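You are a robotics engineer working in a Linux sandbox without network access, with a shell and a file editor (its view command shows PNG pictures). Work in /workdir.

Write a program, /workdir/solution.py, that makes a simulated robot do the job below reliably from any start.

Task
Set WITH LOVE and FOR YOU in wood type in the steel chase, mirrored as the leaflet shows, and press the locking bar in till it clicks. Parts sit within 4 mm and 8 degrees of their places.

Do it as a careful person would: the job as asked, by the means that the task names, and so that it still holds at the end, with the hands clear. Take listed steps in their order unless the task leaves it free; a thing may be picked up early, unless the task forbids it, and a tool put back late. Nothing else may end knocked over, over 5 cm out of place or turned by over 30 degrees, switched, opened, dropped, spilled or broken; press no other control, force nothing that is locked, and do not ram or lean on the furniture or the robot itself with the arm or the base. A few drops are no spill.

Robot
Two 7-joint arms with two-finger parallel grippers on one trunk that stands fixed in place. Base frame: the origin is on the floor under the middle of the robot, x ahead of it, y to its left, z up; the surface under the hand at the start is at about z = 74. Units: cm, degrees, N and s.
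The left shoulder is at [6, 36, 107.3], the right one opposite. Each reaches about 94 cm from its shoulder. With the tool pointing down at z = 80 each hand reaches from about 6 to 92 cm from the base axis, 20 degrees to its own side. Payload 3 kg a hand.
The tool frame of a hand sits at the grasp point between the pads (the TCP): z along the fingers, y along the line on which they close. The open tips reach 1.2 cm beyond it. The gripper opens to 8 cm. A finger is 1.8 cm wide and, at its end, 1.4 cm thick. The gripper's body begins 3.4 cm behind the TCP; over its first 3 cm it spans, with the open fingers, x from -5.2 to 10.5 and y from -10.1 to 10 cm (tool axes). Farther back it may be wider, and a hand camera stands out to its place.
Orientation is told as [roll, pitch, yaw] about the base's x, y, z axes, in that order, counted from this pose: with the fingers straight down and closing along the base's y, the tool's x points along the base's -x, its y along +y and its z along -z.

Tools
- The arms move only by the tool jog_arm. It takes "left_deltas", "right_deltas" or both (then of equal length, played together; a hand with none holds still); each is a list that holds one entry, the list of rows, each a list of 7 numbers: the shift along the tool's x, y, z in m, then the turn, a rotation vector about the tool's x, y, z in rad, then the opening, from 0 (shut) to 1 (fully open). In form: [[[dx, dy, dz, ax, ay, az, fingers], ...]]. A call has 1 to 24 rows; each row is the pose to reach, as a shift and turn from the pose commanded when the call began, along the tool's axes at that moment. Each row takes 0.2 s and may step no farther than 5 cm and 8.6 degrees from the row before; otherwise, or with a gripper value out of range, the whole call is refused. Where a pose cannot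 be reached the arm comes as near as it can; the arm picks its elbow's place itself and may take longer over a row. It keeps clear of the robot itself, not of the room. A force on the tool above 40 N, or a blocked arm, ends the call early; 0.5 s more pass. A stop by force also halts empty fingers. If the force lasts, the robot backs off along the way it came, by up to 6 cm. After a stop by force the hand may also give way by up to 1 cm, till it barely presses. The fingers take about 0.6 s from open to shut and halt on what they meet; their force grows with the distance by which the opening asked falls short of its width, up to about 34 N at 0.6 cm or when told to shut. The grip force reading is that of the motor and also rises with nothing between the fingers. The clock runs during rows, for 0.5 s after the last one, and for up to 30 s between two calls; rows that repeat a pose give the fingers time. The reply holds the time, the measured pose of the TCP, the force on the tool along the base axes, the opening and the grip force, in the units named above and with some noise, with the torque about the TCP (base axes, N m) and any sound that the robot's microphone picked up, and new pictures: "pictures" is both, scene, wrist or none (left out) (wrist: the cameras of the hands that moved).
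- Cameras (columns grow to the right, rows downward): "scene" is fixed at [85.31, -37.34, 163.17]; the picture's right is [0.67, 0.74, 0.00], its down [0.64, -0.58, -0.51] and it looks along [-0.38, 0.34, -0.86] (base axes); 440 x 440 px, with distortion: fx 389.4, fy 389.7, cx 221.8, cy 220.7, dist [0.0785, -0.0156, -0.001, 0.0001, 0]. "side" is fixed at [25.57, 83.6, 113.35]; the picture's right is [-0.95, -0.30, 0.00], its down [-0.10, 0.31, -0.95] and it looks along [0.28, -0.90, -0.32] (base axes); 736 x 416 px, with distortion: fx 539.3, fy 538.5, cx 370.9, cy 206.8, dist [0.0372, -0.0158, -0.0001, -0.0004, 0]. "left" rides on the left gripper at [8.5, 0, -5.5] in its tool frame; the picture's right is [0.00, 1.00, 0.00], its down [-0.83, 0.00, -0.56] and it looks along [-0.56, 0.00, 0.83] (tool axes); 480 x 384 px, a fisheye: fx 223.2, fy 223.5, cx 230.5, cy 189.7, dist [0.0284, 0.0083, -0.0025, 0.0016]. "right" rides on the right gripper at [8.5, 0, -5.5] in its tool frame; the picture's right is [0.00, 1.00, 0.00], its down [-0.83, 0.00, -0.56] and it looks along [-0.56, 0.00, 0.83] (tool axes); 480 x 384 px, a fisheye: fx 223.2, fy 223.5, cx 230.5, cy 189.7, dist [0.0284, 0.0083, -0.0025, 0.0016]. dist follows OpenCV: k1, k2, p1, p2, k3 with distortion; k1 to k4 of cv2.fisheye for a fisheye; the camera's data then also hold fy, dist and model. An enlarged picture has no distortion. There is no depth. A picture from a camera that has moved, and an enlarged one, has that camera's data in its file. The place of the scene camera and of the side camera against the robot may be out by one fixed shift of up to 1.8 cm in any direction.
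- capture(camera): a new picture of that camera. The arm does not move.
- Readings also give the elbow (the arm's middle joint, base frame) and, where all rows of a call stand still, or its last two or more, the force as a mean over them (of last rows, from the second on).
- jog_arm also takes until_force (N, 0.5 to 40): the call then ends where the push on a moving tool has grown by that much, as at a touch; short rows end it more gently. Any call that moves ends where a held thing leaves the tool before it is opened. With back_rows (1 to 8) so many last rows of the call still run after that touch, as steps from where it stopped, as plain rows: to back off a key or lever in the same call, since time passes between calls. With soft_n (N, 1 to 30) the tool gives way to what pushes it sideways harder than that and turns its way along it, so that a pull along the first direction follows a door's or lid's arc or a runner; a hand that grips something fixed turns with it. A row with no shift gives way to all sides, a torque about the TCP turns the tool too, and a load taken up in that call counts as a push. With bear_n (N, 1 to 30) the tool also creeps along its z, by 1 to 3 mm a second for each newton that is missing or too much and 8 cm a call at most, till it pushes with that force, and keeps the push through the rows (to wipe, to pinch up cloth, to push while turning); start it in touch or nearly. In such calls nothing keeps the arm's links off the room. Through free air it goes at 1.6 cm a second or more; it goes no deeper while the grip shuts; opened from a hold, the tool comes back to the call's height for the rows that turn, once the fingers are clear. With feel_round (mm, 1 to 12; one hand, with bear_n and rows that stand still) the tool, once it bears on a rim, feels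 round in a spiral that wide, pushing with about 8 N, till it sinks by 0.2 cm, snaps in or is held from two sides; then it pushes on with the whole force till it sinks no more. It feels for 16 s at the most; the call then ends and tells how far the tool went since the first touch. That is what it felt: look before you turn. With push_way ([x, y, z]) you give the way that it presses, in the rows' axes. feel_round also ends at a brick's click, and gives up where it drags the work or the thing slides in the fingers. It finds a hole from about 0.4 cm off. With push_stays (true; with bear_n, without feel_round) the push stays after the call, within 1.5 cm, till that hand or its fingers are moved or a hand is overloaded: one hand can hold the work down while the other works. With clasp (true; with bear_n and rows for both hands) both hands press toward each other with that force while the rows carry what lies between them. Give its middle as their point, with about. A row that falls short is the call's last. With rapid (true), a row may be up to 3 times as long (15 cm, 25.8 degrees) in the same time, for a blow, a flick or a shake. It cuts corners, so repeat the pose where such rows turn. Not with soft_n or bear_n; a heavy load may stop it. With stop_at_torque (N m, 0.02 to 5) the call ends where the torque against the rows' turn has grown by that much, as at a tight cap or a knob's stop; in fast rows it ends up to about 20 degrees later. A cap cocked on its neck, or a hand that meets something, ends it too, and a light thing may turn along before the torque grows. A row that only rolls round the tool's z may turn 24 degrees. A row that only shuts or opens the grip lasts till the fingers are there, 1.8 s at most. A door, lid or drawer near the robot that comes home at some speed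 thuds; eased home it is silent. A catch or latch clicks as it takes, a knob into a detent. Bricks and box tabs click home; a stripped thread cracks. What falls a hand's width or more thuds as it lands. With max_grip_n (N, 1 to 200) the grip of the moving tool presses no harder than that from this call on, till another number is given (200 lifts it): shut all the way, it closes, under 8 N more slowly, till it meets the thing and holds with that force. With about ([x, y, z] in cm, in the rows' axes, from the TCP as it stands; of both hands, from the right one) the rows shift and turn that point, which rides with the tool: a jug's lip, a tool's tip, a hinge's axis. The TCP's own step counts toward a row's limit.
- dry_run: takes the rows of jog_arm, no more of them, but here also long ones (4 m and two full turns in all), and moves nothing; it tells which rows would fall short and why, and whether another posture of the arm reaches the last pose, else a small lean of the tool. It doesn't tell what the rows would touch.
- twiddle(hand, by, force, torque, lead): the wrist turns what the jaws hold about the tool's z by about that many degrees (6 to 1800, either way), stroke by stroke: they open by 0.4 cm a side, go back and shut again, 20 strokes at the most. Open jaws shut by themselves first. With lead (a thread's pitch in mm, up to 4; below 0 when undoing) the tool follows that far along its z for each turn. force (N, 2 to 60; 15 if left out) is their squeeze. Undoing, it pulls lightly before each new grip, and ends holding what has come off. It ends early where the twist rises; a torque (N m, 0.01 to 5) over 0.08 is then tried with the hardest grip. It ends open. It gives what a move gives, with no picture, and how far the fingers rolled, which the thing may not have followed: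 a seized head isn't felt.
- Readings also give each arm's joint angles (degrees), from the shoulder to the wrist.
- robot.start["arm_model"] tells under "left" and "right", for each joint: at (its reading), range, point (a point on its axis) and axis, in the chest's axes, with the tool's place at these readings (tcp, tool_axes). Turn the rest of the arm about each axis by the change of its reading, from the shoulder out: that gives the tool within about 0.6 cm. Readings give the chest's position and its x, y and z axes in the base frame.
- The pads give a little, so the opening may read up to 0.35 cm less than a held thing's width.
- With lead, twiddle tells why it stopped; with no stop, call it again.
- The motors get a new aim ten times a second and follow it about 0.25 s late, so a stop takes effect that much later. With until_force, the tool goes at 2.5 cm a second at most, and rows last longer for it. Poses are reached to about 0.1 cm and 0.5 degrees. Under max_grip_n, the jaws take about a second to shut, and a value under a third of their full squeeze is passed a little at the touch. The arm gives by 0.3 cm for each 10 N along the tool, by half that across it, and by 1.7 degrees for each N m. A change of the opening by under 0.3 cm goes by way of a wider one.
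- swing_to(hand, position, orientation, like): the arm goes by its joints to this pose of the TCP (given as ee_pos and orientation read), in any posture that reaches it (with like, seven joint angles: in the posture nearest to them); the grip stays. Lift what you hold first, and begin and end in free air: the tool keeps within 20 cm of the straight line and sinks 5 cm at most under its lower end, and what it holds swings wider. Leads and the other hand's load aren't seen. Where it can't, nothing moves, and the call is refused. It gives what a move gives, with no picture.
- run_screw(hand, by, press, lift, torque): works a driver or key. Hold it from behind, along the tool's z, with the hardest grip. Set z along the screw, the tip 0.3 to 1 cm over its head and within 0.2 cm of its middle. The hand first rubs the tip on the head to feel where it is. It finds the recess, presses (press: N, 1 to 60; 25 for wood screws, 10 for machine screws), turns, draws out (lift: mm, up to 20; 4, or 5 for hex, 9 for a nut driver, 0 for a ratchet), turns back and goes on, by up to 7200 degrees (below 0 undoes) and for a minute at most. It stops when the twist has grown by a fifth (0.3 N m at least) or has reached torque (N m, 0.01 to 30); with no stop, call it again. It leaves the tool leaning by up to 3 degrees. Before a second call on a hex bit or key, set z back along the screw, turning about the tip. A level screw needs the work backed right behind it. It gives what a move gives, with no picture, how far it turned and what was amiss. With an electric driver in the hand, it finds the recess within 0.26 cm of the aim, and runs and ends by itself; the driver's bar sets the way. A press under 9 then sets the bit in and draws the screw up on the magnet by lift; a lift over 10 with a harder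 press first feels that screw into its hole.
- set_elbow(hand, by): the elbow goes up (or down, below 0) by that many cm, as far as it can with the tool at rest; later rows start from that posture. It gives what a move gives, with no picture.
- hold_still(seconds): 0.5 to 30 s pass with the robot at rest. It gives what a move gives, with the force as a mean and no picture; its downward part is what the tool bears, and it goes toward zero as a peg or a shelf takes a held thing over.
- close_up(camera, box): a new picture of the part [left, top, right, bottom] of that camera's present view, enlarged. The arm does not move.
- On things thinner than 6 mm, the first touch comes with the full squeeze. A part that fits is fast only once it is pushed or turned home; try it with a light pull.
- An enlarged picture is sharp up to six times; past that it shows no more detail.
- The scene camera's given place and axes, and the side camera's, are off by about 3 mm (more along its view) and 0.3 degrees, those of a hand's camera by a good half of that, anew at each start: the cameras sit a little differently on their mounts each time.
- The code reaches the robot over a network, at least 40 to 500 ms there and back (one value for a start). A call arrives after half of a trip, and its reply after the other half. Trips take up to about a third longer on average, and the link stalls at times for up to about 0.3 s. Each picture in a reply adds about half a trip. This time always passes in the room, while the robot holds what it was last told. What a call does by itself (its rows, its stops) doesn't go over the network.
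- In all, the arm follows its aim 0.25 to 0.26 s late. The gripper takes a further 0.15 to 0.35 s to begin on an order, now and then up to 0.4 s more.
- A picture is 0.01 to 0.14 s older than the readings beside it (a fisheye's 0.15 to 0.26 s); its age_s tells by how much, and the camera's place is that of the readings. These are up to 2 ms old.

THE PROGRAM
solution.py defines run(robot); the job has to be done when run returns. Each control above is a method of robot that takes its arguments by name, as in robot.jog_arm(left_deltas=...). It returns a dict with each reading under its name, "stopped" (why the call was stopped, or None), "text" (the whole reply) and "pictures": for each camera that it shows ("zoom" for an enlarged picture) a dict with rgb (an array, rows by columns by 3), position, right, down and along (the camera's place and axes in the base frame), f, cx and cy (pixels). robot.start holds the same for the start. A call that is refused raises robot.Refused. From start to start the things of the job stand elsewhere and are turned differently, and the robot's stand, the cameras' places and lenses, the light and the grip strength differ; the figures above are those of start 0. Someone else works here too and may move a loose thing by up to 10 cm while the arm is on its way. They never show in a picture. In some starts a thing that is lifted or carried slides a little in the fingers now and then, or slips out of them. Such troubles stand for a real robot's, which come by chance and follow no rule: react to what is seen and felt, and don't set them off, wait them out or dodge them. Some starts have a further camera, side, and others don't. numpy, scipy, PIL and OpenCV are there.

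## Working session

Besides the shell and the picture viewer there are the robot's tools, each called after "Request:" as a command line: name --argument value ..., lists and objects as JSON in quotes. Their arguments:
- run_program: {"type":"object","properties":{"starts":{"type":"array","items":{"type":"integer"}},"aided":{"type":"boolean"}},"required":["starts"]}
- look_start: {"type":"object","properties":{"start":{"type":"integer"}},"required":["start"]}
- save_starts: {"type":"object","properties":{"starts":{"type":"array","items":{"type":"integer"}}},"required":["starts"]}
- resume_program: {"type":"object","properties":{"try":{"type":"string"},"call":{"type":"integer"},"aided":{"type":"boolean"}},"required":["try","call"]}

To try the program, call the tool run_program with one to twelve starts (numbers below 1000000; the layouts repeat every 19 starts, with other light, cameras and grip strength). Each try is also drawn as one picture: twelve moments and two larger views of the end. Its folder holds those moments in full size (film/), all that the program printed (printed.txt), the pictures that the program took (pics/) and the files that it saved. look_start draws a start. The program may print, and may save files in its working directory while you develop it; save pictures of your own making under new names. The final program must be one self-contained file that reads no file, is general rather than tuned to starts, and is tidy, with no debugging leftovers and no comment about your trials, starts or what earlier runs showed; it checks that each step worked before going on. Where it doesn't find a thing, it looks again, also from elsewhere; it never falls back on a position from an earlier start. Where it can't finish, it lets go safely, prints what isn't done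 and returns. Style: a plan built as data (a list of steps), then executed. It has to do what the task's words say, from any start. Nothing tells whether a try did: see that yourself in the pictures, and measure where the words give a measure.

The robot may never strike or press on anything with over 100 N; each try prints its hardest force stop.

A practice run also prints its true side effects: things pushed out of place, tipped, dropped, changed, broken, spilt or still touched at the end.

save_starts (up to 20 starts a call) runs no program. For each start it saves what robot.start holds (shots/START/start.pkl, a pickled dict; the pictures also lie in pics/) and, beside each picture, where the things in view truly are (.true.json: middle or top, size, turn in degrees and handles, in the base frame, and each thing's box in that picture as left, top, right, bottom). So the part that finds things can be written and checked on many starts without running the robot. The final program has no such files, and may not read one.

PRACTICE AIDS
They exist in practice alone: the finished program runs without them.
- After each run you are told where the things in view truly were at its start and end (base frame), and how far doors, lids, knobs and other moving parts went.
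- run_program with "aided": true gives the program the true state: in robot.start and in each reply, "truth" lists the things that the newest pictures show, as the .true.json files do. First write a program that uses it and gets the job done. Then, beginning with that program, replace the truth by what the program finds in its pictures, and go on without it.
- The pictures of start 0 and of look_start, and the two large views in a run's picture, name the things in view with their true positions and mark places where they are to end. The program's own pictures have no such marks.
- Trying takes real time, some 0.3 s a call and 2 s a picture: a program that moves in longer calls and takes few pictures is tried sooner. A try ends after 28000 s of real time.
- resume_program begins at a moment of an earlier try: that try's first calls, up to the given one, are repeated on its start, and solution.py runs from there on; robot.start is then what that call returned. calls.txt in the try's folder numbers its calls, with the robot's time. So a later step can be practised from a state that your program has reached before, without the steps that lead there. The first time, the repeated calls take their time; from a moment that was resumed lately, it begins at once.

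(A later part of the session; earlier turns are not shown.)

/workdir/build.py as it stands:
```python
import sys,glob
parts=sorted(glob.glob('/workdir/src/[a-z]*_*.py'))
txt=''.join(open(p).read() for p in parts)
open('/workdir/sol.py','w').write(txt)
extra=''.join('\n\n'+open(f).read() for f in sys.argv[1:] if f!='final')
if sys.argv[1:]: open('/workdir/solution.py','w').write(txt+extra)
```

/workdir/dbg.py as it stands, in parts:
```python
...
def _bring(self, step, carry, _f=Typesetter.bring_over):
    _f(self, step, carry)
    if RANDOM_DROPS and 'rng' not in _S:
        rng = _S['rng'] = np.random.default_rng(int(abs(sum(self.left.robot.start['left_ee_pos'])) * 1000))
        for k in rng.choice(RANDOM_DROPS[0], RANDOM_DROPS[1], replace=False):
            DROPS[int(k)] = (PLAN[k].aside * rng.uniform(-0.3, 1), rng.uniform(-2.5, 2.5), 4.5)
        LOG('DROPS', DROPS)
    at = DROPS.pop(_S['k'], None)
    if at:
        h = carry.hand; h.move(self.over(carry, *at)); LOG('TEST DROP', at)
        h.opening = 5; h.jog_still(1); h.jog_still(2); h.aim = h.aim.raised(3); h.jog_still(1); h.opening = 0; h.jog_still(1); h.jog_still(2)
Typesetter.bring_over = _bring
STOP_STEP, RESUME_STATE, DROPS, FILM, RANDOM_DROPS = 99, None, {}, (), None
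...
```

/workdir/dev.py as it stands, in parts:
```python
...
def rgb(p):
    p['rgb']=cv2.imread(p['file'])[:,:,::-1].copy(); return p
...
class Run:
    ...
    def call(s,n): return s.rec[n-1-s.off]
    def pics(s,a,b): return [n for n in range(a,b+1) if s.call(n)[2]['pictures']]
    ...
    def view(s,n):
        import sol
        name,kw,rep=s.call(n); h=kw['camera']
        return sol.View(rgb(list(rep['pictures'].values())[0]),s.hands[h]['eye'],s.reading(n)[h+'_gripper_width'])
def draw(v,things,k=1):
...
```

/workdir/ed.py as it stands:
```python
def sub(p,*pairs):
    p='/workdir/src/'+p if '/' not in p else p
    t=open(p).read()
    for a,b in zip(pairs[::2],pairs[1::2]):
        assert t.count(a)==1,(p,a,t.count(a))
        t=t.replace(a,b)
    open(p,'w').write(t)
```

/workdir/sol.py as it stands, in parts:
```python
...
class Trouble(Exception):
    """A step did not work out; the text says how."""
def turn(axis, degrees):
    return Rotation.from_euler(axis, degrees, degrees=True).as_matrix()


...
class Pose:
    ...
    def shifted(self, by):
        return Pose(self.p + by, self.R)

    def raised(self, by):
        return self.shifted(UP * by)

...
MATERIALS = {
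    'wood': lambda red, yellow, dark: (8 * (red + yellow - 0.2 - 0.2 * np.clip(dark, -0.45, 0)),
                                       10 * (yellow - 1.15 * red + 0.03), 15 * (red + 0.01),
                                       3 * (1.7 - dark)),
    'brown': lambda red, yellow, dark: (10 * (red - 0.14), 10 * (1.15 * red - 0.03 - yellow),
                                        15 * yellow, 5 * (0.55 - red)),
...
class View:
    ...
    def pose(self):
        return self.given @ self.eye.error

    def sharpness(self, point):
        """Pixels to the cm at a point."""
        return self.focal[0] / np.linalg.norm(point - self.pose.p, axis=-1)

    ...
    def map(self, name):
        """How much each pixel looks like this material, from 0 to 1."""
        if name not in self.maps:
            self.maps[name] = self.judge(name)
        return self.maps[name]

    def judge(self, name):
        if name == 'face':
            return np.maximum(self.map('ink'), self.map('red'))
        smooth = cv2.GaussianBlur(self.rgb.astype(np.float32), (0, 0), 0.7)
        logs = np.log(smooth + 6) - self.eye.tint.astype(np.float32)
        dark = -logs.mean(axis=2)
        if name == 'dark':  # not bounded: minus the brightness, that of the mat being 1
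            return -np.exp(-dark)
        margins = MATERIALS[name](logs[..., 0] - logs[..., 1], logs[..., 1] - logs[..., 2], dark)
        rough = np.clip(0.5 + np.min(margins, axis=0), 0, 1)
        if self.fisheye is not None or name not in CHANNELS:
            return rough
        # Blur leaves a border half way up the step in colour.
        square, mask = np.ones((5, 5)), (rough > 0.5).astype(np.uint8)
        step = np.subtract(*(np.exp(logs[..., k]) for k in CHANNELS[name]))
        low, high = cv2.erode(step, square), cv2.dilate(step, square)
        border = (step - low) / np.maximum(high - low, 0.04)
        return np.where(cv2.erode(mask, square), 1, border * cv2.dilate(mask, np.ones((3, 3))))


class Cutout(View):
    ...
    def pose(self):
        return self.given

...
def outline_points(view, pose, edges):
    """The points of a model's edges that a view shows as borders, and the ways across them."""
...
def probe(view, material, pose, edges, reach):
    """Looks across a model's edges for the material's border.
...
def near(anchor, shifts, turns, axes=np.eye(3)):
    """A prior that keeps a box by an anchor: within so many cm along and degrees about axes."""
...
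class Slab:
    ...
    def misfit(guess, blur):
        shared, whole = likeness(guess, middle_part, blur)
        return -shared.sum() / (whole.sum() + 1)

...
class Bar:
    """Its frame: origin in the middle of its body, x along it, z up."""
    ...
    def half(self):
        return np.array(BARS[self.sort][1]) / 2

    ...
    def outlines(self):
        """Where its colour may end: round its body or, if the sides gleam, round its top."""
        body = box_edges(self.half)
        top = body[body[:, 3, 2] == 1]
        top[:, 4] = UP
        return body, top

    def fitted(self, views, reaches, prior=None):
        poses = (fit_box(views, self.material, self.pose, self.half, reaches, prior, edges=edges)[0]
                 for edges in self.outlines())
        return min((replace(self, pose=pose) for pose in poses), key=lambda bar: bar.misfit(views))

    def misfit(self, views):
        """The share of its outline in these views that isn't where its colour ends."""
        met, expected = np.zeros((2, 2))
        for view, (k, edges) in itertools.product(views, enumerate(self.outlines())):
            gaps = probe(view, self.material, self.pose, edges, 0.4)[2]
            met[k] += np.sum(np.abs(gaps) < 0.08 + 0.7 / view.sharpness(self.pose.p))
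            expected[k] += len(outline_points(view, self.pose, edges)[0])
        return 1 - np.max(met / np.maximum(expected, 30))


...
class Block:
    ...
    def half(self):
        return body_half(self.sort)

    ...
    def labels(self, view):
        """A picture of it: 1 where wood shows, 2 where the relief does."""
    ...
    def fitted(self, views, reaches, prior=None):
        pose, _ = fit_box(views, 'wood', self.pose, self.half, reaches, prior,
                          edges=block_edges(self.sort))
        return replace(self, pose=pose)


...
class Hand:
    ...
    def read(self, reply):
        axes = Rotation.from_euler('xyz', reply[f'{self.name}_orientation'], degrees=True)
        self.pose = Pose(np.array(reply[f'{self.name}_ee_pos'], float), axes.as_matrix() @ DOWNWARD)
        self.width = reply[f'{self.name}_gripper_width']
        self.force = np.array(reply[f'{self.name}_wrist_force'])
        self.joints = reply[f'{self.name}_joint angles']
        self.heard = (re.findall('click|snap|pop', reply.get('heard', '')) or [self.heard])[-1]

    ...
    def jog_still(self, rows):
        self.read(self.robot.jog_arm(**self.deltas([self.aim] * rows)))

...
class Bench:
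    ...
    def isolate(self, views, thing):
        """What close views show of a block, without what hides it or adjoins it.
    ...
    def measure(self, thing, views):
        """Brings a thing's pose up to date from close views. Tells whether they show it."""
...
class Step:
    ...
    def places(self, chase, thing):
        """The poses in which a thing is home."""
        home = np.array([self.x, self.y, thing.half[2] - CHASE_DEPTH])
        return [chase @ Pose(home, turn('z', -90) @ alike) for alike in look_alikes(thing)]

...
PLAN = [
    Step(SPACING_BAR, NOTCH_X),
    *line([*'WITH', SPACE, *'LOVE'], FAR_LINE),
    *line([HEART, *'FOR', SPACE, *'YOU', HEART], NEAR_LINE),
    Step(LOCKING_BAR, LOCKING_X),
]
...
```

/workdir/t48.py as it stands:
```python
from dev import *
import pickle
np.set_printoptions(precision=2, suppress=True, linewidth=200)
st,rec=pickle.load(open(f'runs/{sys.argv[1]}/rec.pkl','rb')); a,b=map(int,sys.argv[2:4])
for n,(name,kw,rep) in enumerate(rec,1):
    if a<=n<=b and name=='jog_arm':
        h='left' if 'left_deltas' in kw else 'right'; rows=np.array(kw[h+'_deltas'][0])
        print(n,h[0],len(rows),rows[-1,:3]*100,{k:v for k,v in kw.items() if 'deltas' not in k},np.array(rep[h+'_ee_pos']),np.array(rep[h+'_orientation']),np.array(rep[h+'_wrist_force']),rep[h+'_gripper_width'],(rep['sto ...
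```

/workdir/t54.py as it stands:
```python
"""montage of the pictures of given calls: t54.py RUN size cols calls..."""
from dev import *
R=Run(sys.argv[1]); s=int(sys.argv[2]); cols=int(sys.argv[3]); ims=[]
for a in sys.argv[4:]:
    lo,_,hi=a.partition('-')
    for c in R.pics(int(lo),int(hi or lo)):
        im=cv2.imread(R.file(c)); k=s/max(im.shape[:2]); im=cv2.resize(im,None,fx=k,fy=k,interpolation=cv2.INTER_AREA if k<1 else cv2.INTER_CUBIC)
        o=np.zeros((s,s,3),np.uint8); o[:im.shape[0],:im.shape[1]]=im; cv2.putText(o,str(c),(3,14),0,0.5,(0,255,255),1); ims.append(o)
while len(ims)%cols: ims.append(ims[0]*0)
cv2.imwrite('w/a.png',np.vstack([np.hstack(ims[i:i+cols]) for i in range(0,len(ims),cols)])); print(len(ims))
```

View /workdir/w/a.png

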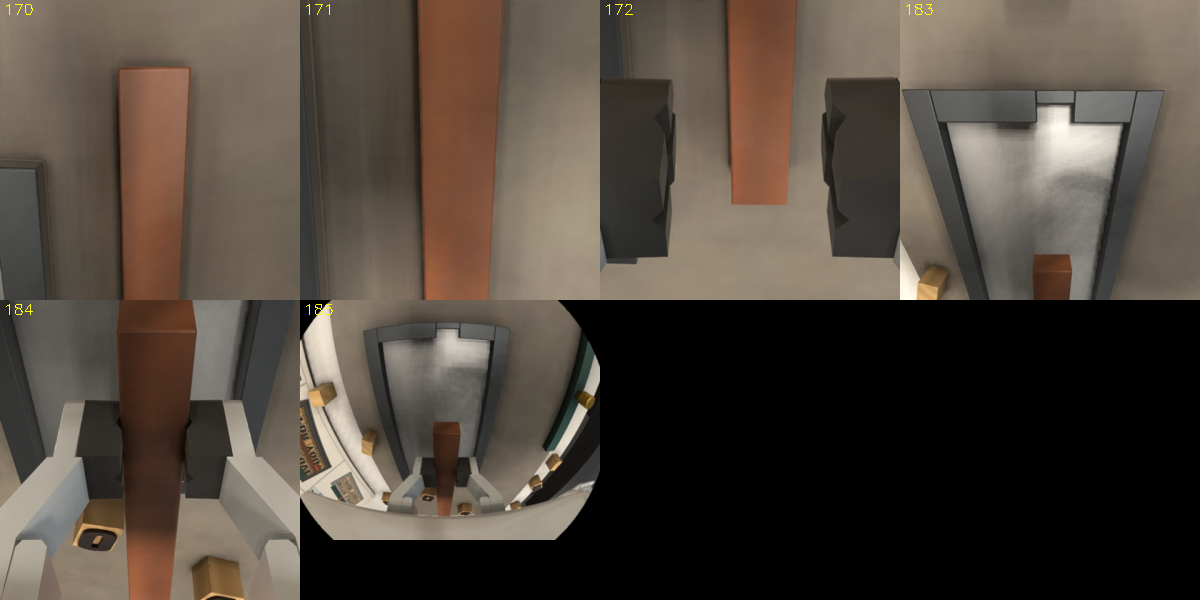

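```bash
cd /workdir; ./lq 019_start114 428 835 170 | grep -vE "^[0-9]+ (in hand|jog|> put_down|> measure|chase|> look_into|= False|> survey)" | cut -c1-175 | head -64
```

```text
428 !! the T slipped out of the fingers
467 inspect sp 0.0,0.0 0; W 0.0,-0.0 -0; I -0.3,-0.1 1 mf [0.0, 0.0, 0.0, 0.1, 0.5, 0.4, 0.0, 0.0, 0.2, 0.0, 0.3, 0.3, 0.4, 0.0]
497 > study slab@[64.7 -1.7 76.6] [1.5 1.5 1.4] x[1. 0. 0.]
509 = [T@[64.8 -2.1 76.2 ] tilt90 yaw93] mf 0.0
509 spacing bar@[62.3 0.4 75.8] yaw90
509 W@[64.5 -7.1 76.2] yaw-90
509 space@[63.4 17.9 75.9] yaw78
509 I@[64.3 -4.8 76.2] yaw90
509 T@[64.8 -2.1 76.2 ] tilt90 yaw93
509 ==== STEP 3 T [ 1.3 -3.7 ]
510 > pick right T@[64.8 -2.1 76.2 ] tilt90 yaw93 take [64.8 -2.1 77.8] yaw-254 open3.7 leave [ 55.8 -15.3 77.5] yaw0
513 = True T@[64.8 -2.1 76.2 ] tilt90 yaw-10 mf 0.0
532 > study T@[ 55.8 -15.2 75.9] tilt90 yaw179
544 = [T@[ 55.7 -15.2 75.9 ] tilt90 yaw70] mf 0.0
550 > pick left T@[ 55.7 -15.2 75.9 ] tilt90 yaw70 take [ 55.7 -15.2 76.4 ] yaw-90 open4.1 leave [ 55.8 -15.3 76.4] yaw-100
552 = True T@[ 55.8 -15.3 75.9] tilt90 yaw-103 mf 0.0
571 > study T@[ 55.8 -15.3 75.9] tilt90 yaw5
584 = [T@[ 55.7 -15.2 75.9 ] tilt90 yaw-5 rivL(1)] mf 0.0
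591 > pick left T@[ 55.7 -15.2 75.9 ] tilt90 yaw-5 rivL(1) take [ 55.7 -15.2 76.4 ] yaw-100 open4.1 leave [ 55.8 -15.3 76.4] yaw-100
593 = True T@[ 55.7 -15.2 75.9] tilt90 yaw-97 rivL(1) mf 0.0
611 > study T@[ 55.9 -15.2 75.8] tilt90 yaw-126 rivL(1)
624 = [T@[ 55.7 -15.1 75.9 ] tilt90 yaw93] mf 0.0
630 > pick left T@[ 55.7 -15.1 75.9 ] tilt90 yaw93 take [ 55.7 -15.1 76.4 ] yaw-100 open4.1 leave [ 55.8 -15.3 76.4] yaw-100
632 = True T@[ 55.8 -15.2 75.9] tilt90 yaw-111 mf 0.0
650 > study T@[ 55.8 -15.3 75.8] tilt90 yaw80
664 = [T@[ 55.8 -15.2 75.9 ] tilt90 yaw83] mf 0.0
671 > pick left T@[ 55.8 -15.2 75.9 ] tilt90 yaw83 take [ 55.8 -15.2 76.4 ] yaw-100 open4.1 leave [ 55.8 -15.3 76.4] yaw-100
673 = True T@[ 55.9 -15.3 75.9] tilt90 yaw-121 mf 0.0
692 > study T@[ 55.7 -15.3 75.8] tilt90 yaw137
705 = [T@[ 55.7 -15.2 75.9 ] tilt90 yaw57 rivL(1)] mf 0.0
711 > pick left T@[ 55.7 -15.2 75.9 ] tilt90 yaw57 rivL(1) take [ 55.7 -15.2 76.4 ] yaw-100 open4.1 leave [ 55.8 -15.3 76.4] yaw-100
713 = True T@[ 55.8 -15.2 75.9] tilt90 yaw-113 rivL(1) mf 0.0
731 > study T@[ 55.9 -15.3 75.8] tilt90 yaw-70 rivL(1)
745 = [T@[ 55.8 -15.2 75.9 ] tilt90 yaw74] mf 0.0
753 > pick left T@[ 55.8 -15.2 75.9 ] tilt90 yaw74 take [ 55.8 -15.2 76.4 ] yaw-100 open4.1 leave [ 55.8 -15.3 76.4] yaw-100
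755 = True T@[ 55.9 -15.3 75.9] tilt90 yaw-148 mf 0.0
774 > study T@[ 55.9 -15.3 75.9 ] tilt90 yaw9
787 = [T@[ 55.8 -15.3 75.9 ] tilt90 yaw104 rivL(1)] mf 0.0
794 > pick left T@[ 55.8 -15.3 75.9 ] tilt90 yaw104 rivL(1) take [ 55.8 -15.3 76.4 ] yaw-101 open4.1 leave [ 55.8 -15.3 76.4] yaw-100
796 = True T@[ 55.8 -15.4 75.9] tilt90 yaw-81 rivL(1) mf 0.0
815 > study T@[ 55.8 -15.4 75.9] tilt90 yaw-51 rivL(1)
829 = [T@[ 55.8 -15.3 75.9 ] tilt90 yaw72 rivL(1)] mf 0.0
829 !! the T could not be taken up the right way
```

```bash
cd /workdir && awk -F'[][ ]+' '$2>=544 && $2<=552' runs/019_start114/log.txt | cut -c1-260; ./lq 019_start114 1800 2440 170 | grep -E "pick.* T@|STEP" | cut -c1-170 | head
```

```text
[ 544  765.0]   = [T@[ 55.76 -15.29  75.9 ] tilt90 yaw70.7] mf 0.05
[ 544  765.0] > stage T@[ 55.76 -15.29  75.9 ] tilt90 yaw70.7
[ 547  773.4]    dry left hand would fall short: row 11 (row 11: the arm is stretched; short by 4.2 cm and 0.0 degrees; no clear posture reaches the last pose from here; it does with the tool turned by [-10.0, -17.0, -23.
[ 548  773.4]    dry left hand would fall short: row 11 (row 11: the arm is stretched; short by 4.2 cm and 0.0 degrees; no clear posture reaches the last pose from here; it does with the tool turned by [-10.0, -17.0, -23.
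[ 549  773.4]    dry left hand would fall short: row 9, 10, 11 (row 9: the arm is stretched; short by 0.5 cm and 8.0 degrees; no clear posture reaches the last pose from here; it does with the tool turned by [-9.0, -15.0,
[ 550  773.4]  > pick left T@[ 55.76 -15.29  75.9 ] tilt90 yaw70.7 take [ 55.76 -15.29  76.4 ] yaw-90.1 lean-0.0 roll-0.0 open4.1 leave [ 55.83 -15.34  76.41] yaw-100.0 lean0.0 roll0.0
[ 551  779.2]   > confirm left T@[ 55.76 -15.29  75.9 ] tilt90 yaw70.7
[ 552  779.2]   = True T@[ 55.86 -15.36  75.91] tilt90 yaw-103.6 in chase [ -7.41 -15.92  -0.2 ] mf 0.03
1871 ==== STEP 3 T [ 1.3 -3.7 ]
1933 > pick right T@[ 55.7 -15.2 75.9 ] tilt90 yaw-6 take [ 56.2 -15.6 77.0] yaw-220 lean-30.0 open2.9 leave [ 52.6 -14.3 77. ] yaw-260 lean50.0
1967 > pick right T@[ 52.7 -14.9 75.9] yaw99 take [ 52.7 -15.0 77.5] yaw-80 open4.1 leave [64.6 -3. 77.8] yaw90
1995 ==== STEP 4 H [ 1.3 -1.5]
2064 ==== STEP 5 space [1.3 0.2]
2093 ==== STEP 6 L [1.3 1.9]
2125 ==== STEP 7 O [1.3 4. ]
2156 ==== STEP 8 V [1.3 6.2]
2232 ==== STEP 9 E [1.3 8.3]
2260 ==== STEP 10 heart [-3.0 -8.2]
```

```bash
cd /workdir && ./lq 019_start114 2443 2900 170 | grep -vE "^[0-9]+ (in hand|jog|> put_down|> measure|chase|> look_into|> survey)" | grep -vE "^[0-9]+ [A-Za-z ]+@\[ ?6[04]\.[0-9] " | cut -c1-175 | head -34; ./lq 019_start114 3216 3500 170 | grep -E "pick|study|= \[|!!" | head
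```

```text
2443 !! the space slipped out of the fingers
2503 inspect sp 0.0,0.0 0; W 0.3,-0.0 -0; I 0.5,-0.0 -1; T 0.4,-0.0 -0; H 0.2,-0.1 1; sp 0.0,0.0 0; L 0.0,-0.1 0; O 0.0,-0.2 0; V 0.0,-0.1 0; E 0.0,0.0 0; he 0.1,-0.0 -0; F 0.
2506 = False [1.0, 1.0, 1.0, 1.0, 0.9, 1.0]
2532 > study slab@[60.0 -1.2 76.6] [1.5 1.5 1.4] x[1. 0. 0.]
2544 = [A@[60.0 -2.7 77.4 ] tilt88 yaw-25] mf 0.2
2544 T@[65. -3.2 76.2] yaw-90
2544 ==== STEP 12 O [-3.0 -4.1 ]
2547 > pick left A@[60.0 -2.7 77.4 ] tilt88 yaw-25 take [59.9 -3.5 78.1] yaw-90 lean49.8 roll4.6 open3.5 leave [ 52.3 -13.6 77.0] yaw-20 lean-30.0
2549 = True A@[60.0 -2.7 77.4 ] tilt88 yaw-26 mf 0.0
2568 > study A@[ 52.8 -13.7 76.0] tilt8 yaw-20
2581 = [heart@[ 53.5 -14.3 75.9] tilt180 yaw147 rivheart(1),R(1),R(1),Y(1),Y(1),heart(1),R(1),R(1),Y(1),Y(1); space@[ 51.6 -13.2 75.9] yaw156] mf 0.0
2584 > pick left O@[56.7 37.0 75.0] yaw-154 take [56.8 37.0 76.6] yaw-154 open4.1 leave [60.1 -3.5 77.8] yaw-90
2586 = True O@[56.8 37.0 75.0] yaw-154 mf 0.0
2605 wiggle from 0.0 at [-0.0 0.0 0.0]
2611 = True O@[60.2 -3.4 76.2] yaw-89 mf 0.0
2611 ==== STEP 13 R [-3.0 -1.9]
2612 > pick left U@[55.9 17.6 76. ] tilt90 yaw63 rivO(1),R(1),R(1) take [56.3 18.0 76.5] yaw40 lean50.0 open3.1 leave [55.9 18.0 76.8] yaw-100 lean-30.0
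2614 !! the U is not where it was
2670 inspect sp 0.0,0.0 0; W -0.0,0.0 0; I -0.0,0.0 -0; T -0.0,0.0 -0; H -0.0,0.0 -0; sp -0.0,0.0 0; L -0.0,0.0 0; O -0.0,-0.0 -0; V 0.0,-0.0 -0; E 0.0,-0.0 -0; he -0.0,0.0 -0
2670 = False [0.2, 0.4, 0.2, 0.4, 0.3, 0.0]
2670 = False [0.2, 0.4, 0.2, 0.4, 0.3, 0.0]
2697 > study S@[60.2 -1.2 76.2] yaw-177 rivL(1),E(1),F(1)
2709 = [R@[60.1 -1.1 76.2] yaw-90] mf 0.1
2709 > study slab@[55.7 17.5 76.3] [1.5 1.5 1.4] x[1. 0. 0.]
2723 = [U@[55.9 17.6 76.0] tilt90 yaw43 rivO(1),H(1),R(1)] mf 0.0
2723 heart@[ 53.5 -14.3 75.9] tilt180 yaw147 rivheart(1),R(1),R(1),Y(1),Y(1),heart(1),R(1),R(1),Y(1),Y(1)
2723 space@[ 51.6 -13.2 75.9] yaw156
2723 U@[55.9 17.6 76.0] tilt90 yaw43 rivO(1),H(1),R(1)
2723 ==== STEP 14 space [-3.0 -0.1]
2727 > pick right space@[ 51.6 -13.2 75.9] yaw156 take [ 52.0 -13.4 77.5] yaw-24 open4.1 leave [60.2 0.8 77.8] yaw90
2729 = True space@[ 51.6 -13.2 75.9] yaw155 mf 0.0
2749 wiggle from -0.0 at [-0.0 0.4 -0.0]
2755 = True space@[60.1 0.4 76.2] yaw-90 mf 0.0
2755 ==== STEP 15 Y [-3.0 1.6]
3216 !! the U is not where it was
3300 > study U@[55.9 17.6 76. ] tilt90 yaw-3 rivO(1),O(1),R(1),R(1),R(1),R(1)
3314 = [U@[55.8 17.6 76. ] tilt90 yaw52 rivO(1),R(1),R(1),H(1)] mf 0.0
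3320 > pick left U@[55.8 17.6 76. ] tilt90 yaw52 rivO(1),R(1),R(1),H(1) take [56.3 18.0 76.5] yaw40 lean50.0 open3.1 leave [55.9 18.0 76.8] yaw-100 lean-30.0
3342 > study U@[55.9 17.7 76.1] tilt10 yaw-100 rivO(-0),R(-0),R(-0),H(-0)
3354 = [U@[55.8 17.8 75.9] yaw-99] mf 0.0
3375 > study A@[ 62.8 -15.0 75.9] yaw-87
3387 = [A@[ 62.8 -15.0 75.9] yaw-87] mf 0.0
3388 > pick right heart@[ 53.5 -14.3 75.9] tilt180 yaw147 rivheart(1),R(1),R(1),Y(1),Y(1),heart(1),R(1),R(1),Y(1),Y(1) take [ 53.3 -14.6 76.6] yaw57 lean-30.0 open3.7 leave [ 
3409 > study heart@[ 52.9 -13.8 76.6] tilt100 yaw-130 rivheart(0),R(0),R(0),Y(0),Y(0),heart(0),R(0),R(0),Y(0),Y(0)
```

```bash
cd /workdir && awk -F'[][ ]+' '$2>=2611 && $2<=2614' runs/019_start114/log.txt | cut -c1-220; cat > t55.py <<'E'
"""replay a confirm on a block: t55.py RUN STATE call x y"""
from dev import *
from sol import *
np.set_printoptions(precision=2, suppress=True, linewidth=220)
R=Run(sys.argv[1],int(sys.argv[2])); B=R.bench; xy=np.array(sys.argv[4:6],float)
t=min(B.things,key=lambda t:np.linalg.norm(t.pose.p[:2]-xy)); v=R.view(int(sys.argv[3])); print(t.sort,t.pose.p)
was=t.pose; ims=[]
def show():
    part=B.isolate([v],t)[0]; im=draw(part,[t],2); w=cv2.resize((np.dstack([part.map('wood'),part.usable*0.5,part.labels if 0 else t.labels(part)==1])*255).astype(np.uint8),None,fx=2,fy=2,interpolation=cv2.INTER_NEAREST)
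    ims.extend([im,w]); print(t.misfit([part]),t.pose.p)
show(); print(B.measure(t,[v])); show()
cv2.imwrite('w/a.png',np.hstack([cv2.resize(v.rgb[:,:,::-1],(360,360))]+ims[:2]))
E
python3 t55.py 019_start114 13 2614 55.9 17.6
```

```text
[2611 3835.9] = True O@[60.23 -3.43 76.27] tilt0 yaw-89.9 in chase [-3.04 -3.99  0.16] mf 0.04
[2611 3835.9] ==== STEP 13 R [-3.08 -1.93]
[2611 3835.9] > stage U@[55.9  17.64 76.  ] tilt90 yaw63.3 rivO(1),R(1),R(1)
[2612 3835.9]  > pick left U@[55.9  17.64 76.  ] tilt90 yaw63.3 rivO(1),R(1),R(1) take [56.37 18.04 76.52] yaw40.1 lean50.0 roll0.0 open3.1 leave [55.96 18.06 76.83] yaw-100.0 lean-30.0 roll0.0
[2613 3841.0]   > confirm left U@[55.9  17.64 76.  ] tilt90 yaw63.3 rivO(1),R(1),R(1)
[2614 3841.0]   ! confirm the U is not where it was
[2614 3841.0]  ! pick the U is not where it was
[2614 3841.0] ! stage the U is not where it was
[2614 3841.0] !! the U is not where it was
[2614 3841.0] > clear_hands
[2614 3841.0] > measure_chase
U [55.9  17.64 76.  ]
0.27944379293013905 [55.9  17.64 76.  ]
False
0.27944379293013905 [55.9  17.64 76.  ]
```

View /workdir/w/a.png

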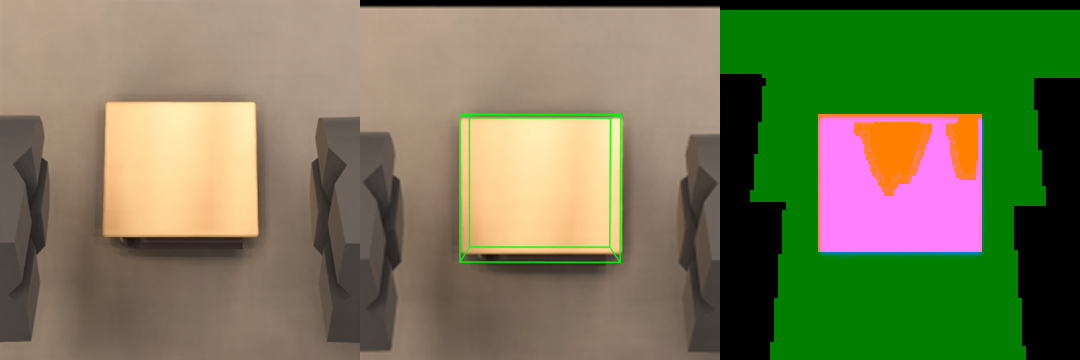

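```bash
cd /workdir && cat > e.py <<'E'
from dev import *
from sol import *
np.set_printoptions(precision=2, suppress=True, linewidth=220)
R=Run('019_start114',13); v=R.view(2614); print(v.rgb.shape,v.eye.tint); h,w=v.rgb.shape[:2]
s=cv2.GaussianBlur(v.rgb.astype(np.float32),(0,0),2)
for fx,fy in ((.33,.6),(.4,.55),(.5,.55),(.5,.45),(.5,.33),(.68,.32),(.6,.55),(.2,.2),(.5,.1),(.5,.8)):
    p=s[int(fy*h),int(fx*w)]; l=np.log(p+6)-v.eye.tint; print(p.round(),np.array([l[0]-l[1],l[1]-l[2],-l.mean()]))
E
python3 e.py
```

```text
(480, 480, 3) [5.08 4.94 4.8 ]
[232. 176. 119.] [ 0.13  0.23 -0.23]
[254. 207. 146.] [ 0.06  0.2  -0.37]
[255. 213. 153.] [ 0.04  0.18 -0.4 ]
[255. 224. 165.] [-0.01  0.16 -0.44]
[255. 237. 180.] [-0.06  0.12 -0.48]
[255. 238. 182.] [-0.07  0.12 -0.49]
[253. 200. 140.] [ 0.1   0.2  -0.35]
[176. 153. 131.] [ 0.   -0.   -0.12]
[173. 152. 132.] [-0.01 -0.01 -0.12]
[120. 103.  89.] [ 0.01 -0.    0.25]
```

```bash
cd /workdir && ./lq 019_start113 1263 1640 150 | grep -vE "^[0-9]+ (in hand|> put_down|> measure|> look_into|> survey)" | grep -vE "^[0-9]+ [A-Za-z ]+@\[ ?5[0-9]\.[0-9] .*yaw-?[89][0-9]$" | cut -c1-215 | head -40; ./lq 019_start110 465 1416 150 | grep -E "^[0-9]+ chase|!!" | cut -c1-60
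```

```text
1263 TEST DROP (-0.1713226363361503, -1.150521192023244, 4.5)
1269 jog {} [58.4 0.3 79.2] [-0.1 -0.1 -2.9] F [ 0.5 -1.2 2.8] w 0.0 STOP4
1270 !! the locking bar slipped out of the fingers
1305 chase [54.6 0.5 76.1 ] -0.149867274526418 [(array([-0.0, -0.0, -0.1]), array([-0.1, -0.0, -0.0])), (array([-0.0, -0.1 , 0.1]), array([-0.1 , -0.1, 0.0
1330 inspect sp 0.0,0.0 0; W -1.3,0.0 -0; I -1.3,-0.0 0; T -1.3,-0.0 0; H -1.3,-0.0 0; sp -1.3,0.0 0; L -1.3,-0.0 0; O -1.3,-0.0 -0; V -1.3,-0.0 -0; E -1.3
1330 = False [0.4, 0.6, 0.4, 0.0, 0.5, 0.0]
1354 > study slab@[ 29.4 -49.7 75.4 ] [1.5 1.5 1.4] x[1. 0. 0.]
1370 = [] mf 0.6
1370 ==== STEP 1 W [ 1.3 -7.6]
1373 > pick left F@[50.2 -5.5 76.2] yaw-89 take [50.2 -5.5 77.9] yaw-89 open3.0 leave [42.7 -4.9 77.6] yaw-100
1375 = True F@[50.3 -5.6 76.2] yaw-89 mf 0.0
1376 > pick left F@[50.3 -5.6 76.2] yaw-89 take [50.3 -6.1 78.1] yaw-89 lean15.0 open3.0 leave [42.6 -5.4 77.8] yaw-100 lean15.0
1378 = True F@[50.3 -5.6 76.2] yaw-89 mf 0.0
1391 jog 2.5} [42.6 -5.4 77.8] [ -0.1 14.9 -100. ] F [1.3 0.2 0. ] w 2.4 STOP12
1396 > study F@[42.7 -4.9 75.9] yaw-100
1409 = [heart@[42.4 -7.1 75.9] yaw-100; F@[42.7 -5.0 75.9] yaw-99] mf 0.0
1415 > pick right O@[50.3 -3.5 76.2] yaw90 take [49.7 -4.4 78.1] yaw60 lean-30.0 open3.7 leave [41.7 2.9 77.8] yaw-20 lean-30.0
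1417 = True O@[50.1 -3.6 76.2] yaw92 mf 0.0
1426 jog {} [49.7 -4.8 78.6] [ -0.2 -30.2 62.7] F [-2. -1.1 4.5] w 0.0 STOP1
1428 !! the fingers did not get hold of the O
1464 chase [53.9 0.7 76.1 ] 1.829833327481326 [(array([-0.0, -0.0, -0.1]), array([-0.1, -0.0, -0.0])), (array([-0.0, -0.1 , 0.1]), array([-0.1 , -0.1, 0.0]
1498 inspect sp 0.0,0.0 0; W 1.1,0.0 -0; I 1.1,0.0 -0; T 1.1,0.0 -0; H 1.2,0.0 -0; sp 1.2,0.0 0; L 1.2,0.1 -0; O 1.2,0.0 0; V 1.3,0.0 0; E 1.3,0.0 -0; he G
1525 > study slab@[ 29.4 -49.8 75.4 ] [1.5 1.5 1.4] x[1. 0. 0.]
1541 = [] mf 0.1
1541 > study U@[50.9 -3.1 76.2] yaw-3 rivH(1),H(1),O(1),O(1)
1555 = [O@[51.0 -3.3 76.2] yaw-88 rivU(1),R(1)] mf 0.1
1555 heart@[42.4 -7.1 75.9] yaw-100
1555 F@[42.7 -5.0 75.9] yaw-99
1555 O@[51.0 -3.3 76.2] yaw-88 rivU(1),R(1)
1555 ==== STEP 10 heart [-3.0 -8.2]
1556 > pick right heart@[42.4 -7.1 75.9] yaw-100 take [42.4 -7. 77.5 ] yaw79 open4.1 leave [51.0 -7.4 77.8 ] yaw-268
1558 = True heart@[42.4 -7.1 75.9] yaw-100 mf 0.0
1574 jog 3.0} [51.0 -6.8 77.8] [ 0.1 0.1 91.6] F [-0.5 0.4 0.1] w 2.4 STOP10
1575 wiggle from -0.0 at [-0. 0.5 -0.0]
1581 = True heart@[51.1 -7.6 76.2] yaw-87 mf 0.0
1581 ==== STEP 11 F [-3.0 -6.1]
1582 > pick right F@[42.7 -5.0 75.9] yaw-99 take [42.8 -4.8 77.5 ] yaw80 open4.1 leave [51.0 -5.3 77.8 ] yaw-268
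1584 = True F@[42.7 -5.0 75.9] yaw-100 mf 0.0
1602 jog 3.0} [50.9 -5.2 77.8] [-0.1 -0.2 91.8] F [-0.3 1.1 0.5] w 2.4 STOP10
1603 wiggle from -0.0 at [-0.0 0.0 -0.0]
473 !! the L slipped out of the fingers
507 chase [53.2 -4.5 76.1] 0.0695356018005305 [(array([-0.0,
921 !! the O slipped out of the fingers
955 chase [51.1 -4.0 76.1] -4.87393653371474 [(array([-0.0, 
```

```bash
cd /workdir && python3 t48.py 019_start110 912 922 | cut -c1-150; awk -F'[][ ]+' '$2>=1270 && $2<=1306' runs/019_start113/log.txt | grep -E "chase fit" | cut -c1-200; python3 t54.py 019_start113 330 4 1271-1305
```

```text
912 r 16 [-20.2   -2.65   0.28] {} [47.53 -8.54 82.32] [ 0.2  0.  89.6] [ 0.3 -0.2 -0.4] 2.44 
915 r 2 [ 1.28 -2.13  0.01] {} [49.63 -9.93 82.28] [ 0.2  0.  90.1] [ 0.5  0.1 -1. ] 2.44 
916 r 1 [0. 0. 0.] {} [49.63 -9.93 82.28] [ 0.2  0.  90.1] [0.6 0.1 0.6] 5.05 
917 r 2 [0. 0. 0.] {} [49.63 -9.93 82.28] [ 0.2  0.  90.1] [-0.4  0.5  0.1] 5.05 
918 r 1 [0. 0. 0.] {} [49.63 -9.93 82.28] [ 0.2  0.  90.1] [ 0.  -0.4  0.2] 5.05 
919 r 1 [0. 0. 0.] {} [49.63 -9.93 82.28] [ 0.2  0.  90.1] [0.2 0.4 0.9] 0.01 
920 r 2 [0. 0. 0.] {} [49.63 -9.93 82.28] [ 0.2  0.  90.1] [ 0.1  0.7 -0.2] 0.01 
921 r 4 [-1.71 -0.47  4.4 ] {} [50.18 -8.22 77.9 ] [ 0.2  0.  90.1] [ 2.6 -0.2  0.7] 0.01 
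[1305 1807.7]  chase fit 10 [54.65  0.51 76.1 ] -0.1 0.033
12
```

View /workdir/w/a.png

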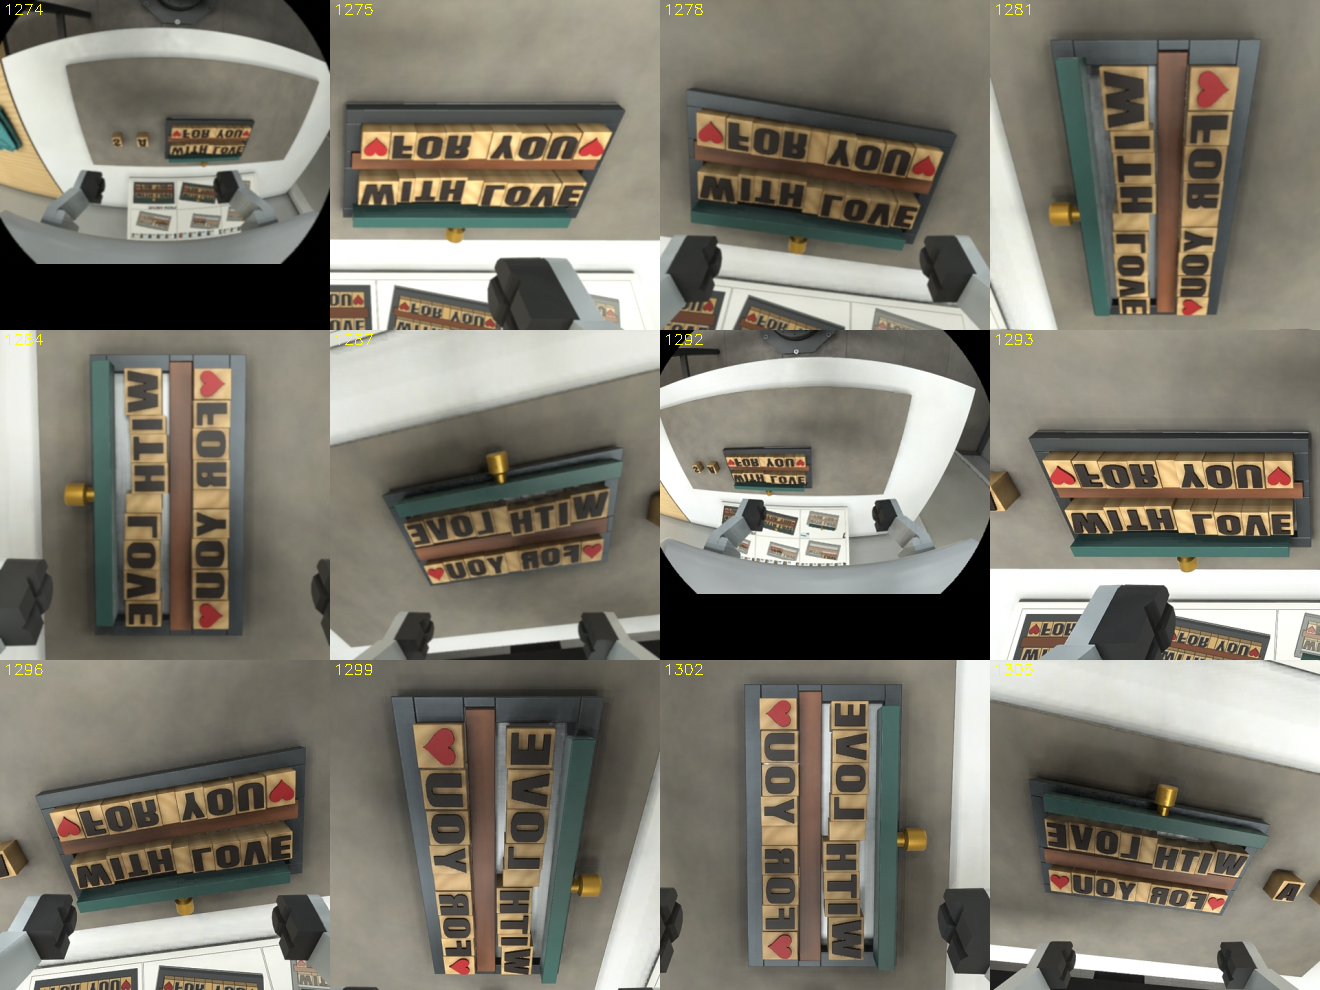

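```bash
cd /workdir
cat > e.py <<'E'
from ed import sub
sub('./dbg.py', """        h.opening = 5; h.jog_still(1); h.jog_still(2); h.aim = h.aim.raised(3); h.jog_still(1); h.opening = 0; h.jog_still(1); h.jog_still(2)
""", """        h.opening = 5; h.jog_still(1); h.jog_still(2); lost, h.load = h.load, None
        raise Trouble(f'the {lost.sort} was dropped for a test')
""")
E
python3 e.py; cat > t56.py <<'E'
"""ends of bars at confirm / in hand: met/expected per outline"""
from dev import *
from sol import *
import re,os
np.set_printoptions(precision=2, suppress=True, linewidth=220)
def ends(bar,views):
    out=[]
    for s in (1,-1):
        best=[]
        for edges in bar.outlines():
            e=edges[edges[:,0,0]*s>bar.half[0]-1e-6]; met=exp=0
            for v in views:
                g=probe(v,bar.material,bar.pose,e,0.4)[2]; met+=np.sum(np.abs(g)<0.08+0.7/v.sharpness(bar.pose.p)); exp+=len(outline_points(v,bar.pose,e)[0])
            best.append(f'{met}/{exp}')
        out.append(','.join(best))
    return ' '.join(out)
for d in sorted(glob.glob('runs/01[89]_*')+glob.glob('runs/02*')):
    run=d[5:]; log=open(d+'/log.txt').read(); R=Run(run,1); out=[]
    for m in re.finditer(r'\[ *(\d+) [^\n]*> confirm (\w+) (\w+ bar)[^\n]*\n\[ *(\d+) [^\n]*= True \w+ bar@\[([^\]]*)\] tilt\d+ yaw([-\d.]+)',log):
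        views=[R.view(c) for c in R.pics(int(m[1])+1,int(m[4]))]
        bar=Bar(m[3],Pose(np.array(m[5].split(),float),turn('z',float(m[6])))); bar=bar.fitted(views,(0.3,0.15,0.1),near(bar.pose,(.1,.1,.05),(1,1,1)))
        out.append(f'{m[3][0]} {bar.misfit(views):.2f} '+ends(bar,views))
    print(run[4:],' | '.join(out))
E
OMP_NUM_THREADS=1 python3 t56.py
```

```text
start100 s 0.00 5/5,5/5 5/5,5/5 | s 0.00 5/5,5/5 5/5,5/5 | l 0.13 10/10,6/6 9/10,5/6
start101 s 0.02 5/5,5/5 5/5,5/5 | s 0.00 5/5,5/5 5/5,5/5 | l 0.05 10/10,6/6 10/10,6/6 | l 0.05 10/10,6/6 10/10,6/6 | l 0.04 10/10,6/6 10/10,6/6
start102 s 0.03 5/5,5/5 5/5,5/5 | s 0.00 5/5,5/5 5/5,5/5 | l 0.05 10/10,6/6 10/10,6/6 | l 0.05 10/10,6/6 10/10,6/6
start103 s 0.00 5/5,5/5 5/5,5/5 | s 0.00 5/5,5/5 5/5,5/5 | l 0.05 10/10,6/6 10/10,6/6 | l 0.05 10/10,6/6 10/10,6/6
start104 s 0.00 5/5,5/5 5/5,5/5 | s 0.00 5/5,5/5 5/5,5/5 | l 0.11 8/10,5/6 8/10,4/6 | l 0.05 10/10,6/6 10/10,6/6
start105 s 0.00 5/5,5/5 5/5,5/5 | s 0.00 5/5,5/5 5/5,5/5 | l 0.05 10/10,6/6 10/10,6/6
start106 s 0.00 5/5,5/5 5/5,5/5 | s 0.00 5/5,5/5 5/5,5/5 | l 0.05 10/10,6/6 10/10,6/6
start48 s 0.00 5/5,5/5 5/5,5/5 | s 0.00 5/5,5/5 5/5,5/5
start110 s 0.00 5/5,5/5 5/5,5/5 | s 0.00 5/5,5/5 5/5,5/5 | l 0.05 10/10,6/6 10/10,6/6 | l 0.05 10/10,6/6 10/10,6/6
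start111 s 0.02 9/9,5/5 9/9,5/5 | s 0.00 9/9,5/5 9/9,5/5 | s 0.00 5/5,5/5 5/5,5/5 | s 0.00 5/5,5/5 5/5,5/5 | l 0.05 10/10,6/6 10/10,6/6
start112 s 0.00 5/5,5/5 5/5,5/5 | s 0.00 5/5,5/5 5/5,5/5 | l 0.05 10/10,6/6 10/10,6/6
start113 s 0.00 5/5,5/5 5/5,5/5 | s 0.00 5/5,5/5 5/5,5/5 | l 0.05 10/10,6/6 10/10,6/6
start114 s 0.00 5/5,5/5 5/5,5/5 | s 0.00 5/5,5/5 5/5,5/5 | l 0.05 10/10,6/6 10/10,6/6
start115 s 0.00 5/5,5/5 5/5,5/5 | s 0.00 5/5,5/5 5/5,5/5 | l 0.05 10/10,6/6 10/10,6/6
start116 s 0.00 5/5,5/5 5/5,5/5 | s 0.00 5/5,5/5 5/5,5/5 | l 0.05 10/10,6/6 10/10,6/6
start48 s 0.00 5/5,5/5 5/5,5/5 | s 0.31 0/5,0/5 0/5,0/5
```

```bash
cd /workdir && cat > e.py <<'E'
from ed import sub
sub('f_bench.py', '''    def misfit(self, views):
        """The share of its outline in these views that isn't where its colour ends."""
        met, expected = np.zeros((2, 2))
        for view, (k, edges) in itertools.product(views, enumerate(self.outlines())):
            gaps = probe(view, self.material, self.pose, edges, 0.4)[2]
            met[k] += np.sum(np.abs(gaps) < 0.08 + 0.7 / view.sharpness(self.pose.p))
            expected[k] += len(outline_points(view, self.pose, edges)[0])
        return 1 - np.max(met / np.maximum(expected, 30))
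''', '''    def count_met(self, views, edges):
        """At how many points of these edges its colour ends, and how many the views show."""
        met = shown = 0
        for view in views:
            gaps = probe(view, self.material, self.pose, edges, 0.4)[2]
            met += np.sum(np.abs(gaps) < 0.08 + 0.7 / view.sharpness(self.pose.p))
            shown += len(outline_points(view, self.pose, edges)[0])
        return met, shown

    def misfit(self, views):
        """The share of its outline that isn't where its colour ends, plus 1 if an end isn't."""
        whole = [self.count_met(views, edges) for edges in self.outlines()]
        ends = [[self.count_met(views, edges[edges[:, 0, 0] == end]) for edges in self.outlines()]
                for end in (self.half[0], -self.half[0])]
        lacks_end = any(all(shown > 3 and met < 0.3 * shown for met, shown in end) for end in ends)
        return 1 - max(met / max(shown, 30) for met, shown in whole) + lacks_end
''')
sub('c_view.py', """        margins = MATERIALS[name](logs[..., 0] - logs[..., 1], logs[..., 1] - logs[..., 2], dark)
""", """        red, yellow = logs[..., 0] - logs[..., 1], logs[..., 1] - logs[..., 2]
        red = np.where(smooth[..., 0] > 250, np.maximum(red, yellow / 2), red)  # a gleam cuts it off
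        margins = MATERIALS[name](red, yellow, dark)
""")
E
python3 e.py; python3 build.py; cat > t57.py <<'E'
"""bars in hand"""
from dev import *
from sol import *
import re,os
np.set_printoptions(precision=2, suppress=True, linewidth=220)
for d in sorted(glob.glob('runs/01[89]_*')+glob.glob('runs/02*')):
    run=d[5:]; log=open(d+'/log.txt').read(); R=Run(run,1); out=[]; C=R.bench.chase
    for m in re.finditer(r'==== STEP (\d+)|\[ *(\d+) [^\n]*in hand',log):
        if m[1]: k=int(m[1]); continue
        if k not in (0,19): continue
        c=int(m[2]); calls=[]
        while R.call(c)[0]=='close_up': calls.append(c); c-=1
        views=[R.view(c) for c in calls]; step=PLAN[k]; t=Bar(step.sort,None); t.pose=step.places(C,t)[0].shifted((step.aside,0,4.5))
        t=t.fitted(views,(0.4,0.2,0.1,0.1),near(t.pose,(.3,.3,.1),(1,1,3)))
        out.append(f'{step.sort[0]} {t.misfit(views):.2f} '+' '.join(','.join('%d/%d'%t.count_met(views,e[e[:,0,0]==s*t.half[0]]) for e in t.outlines()) for s in (1,-1)))
    print(run[4:],' | '.join(out))
E
OMP_NUM_THREADS=1 python3 t57.py; python3 t55.py 019_start114 13 2614 55.9 17.6
```

```text
start100 s 0.00 0/0,0/0 5/5,5/5 | l 0.05 10/10,6/6 10/10,6/6
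start101 s 0.00 5/5,5/5 0/0,0/0 | l 0.03 10/10,6/6 10/10,6/6
start102 s 0.00 0/0,0/0 5/5,5/5 | l 0.05 10/10,6/6 10/10,6/6 | l 0.05 10/10,6/6 10/10,6/6
start103 s 0.00 5/5,5/5 0/0,0/0 | l 0.03 10/10,6/6 10/10,6/6
start104 s 0.03 0/0,0/0 5/5,5/5 | l 0.05 10/10,6/6 10/10,6/6 | l 0.05 10/10,6/6 10/10,6/6
start105 s 0.00 5/5,5/5 0/0,0/0 | l 0.05 10/10,6/6 10/10,6/6
start106 s 0.00 5/5,5/5 0/0,0/0 | l 0.05 10/10,6/6 10/10,6/6
start48 s 0.00 5/5,5/5 0/0,0/0
start110 s 0.00 5/5,5/5 0/0,0/0 | l 1.97 0/10,0/6 1/10,1/6
start111 s 0.00 5/5,5/5 0/0,0/0 | l 0.05 10/10,6/6 10/10,6/6
start112 s 0.00 0/0,0/0 5/5,5/5 | l 0.16 10/10,6/6 10/10,6/6
start113 s 0.87 0/0,0/0 5/9,1/5 | l 1.93 3/10,3/6 1/10,0/6
start114 s 0.00 0/0,0/0 5/5,5/5 | l 0.05 10/10,6/6 10/10,6/6
start115 s 0.00 0/0,0/0 5/5,5/5 | l 0.05 10/10,6/6 10/10,6/6
start116 s 0.00 5/5,5/5 0/0,0/0 | l 0.04 10/10,6/6 10/10,6/6
start48 s 1.37 0/5,0/5 0/0,0/0
U [55.9  17.64 76.  ]
0.05863628748534093 [55.9  17.64 76.  ]
True
0.021772151898734177 [55.93 17.69 76.01]
```

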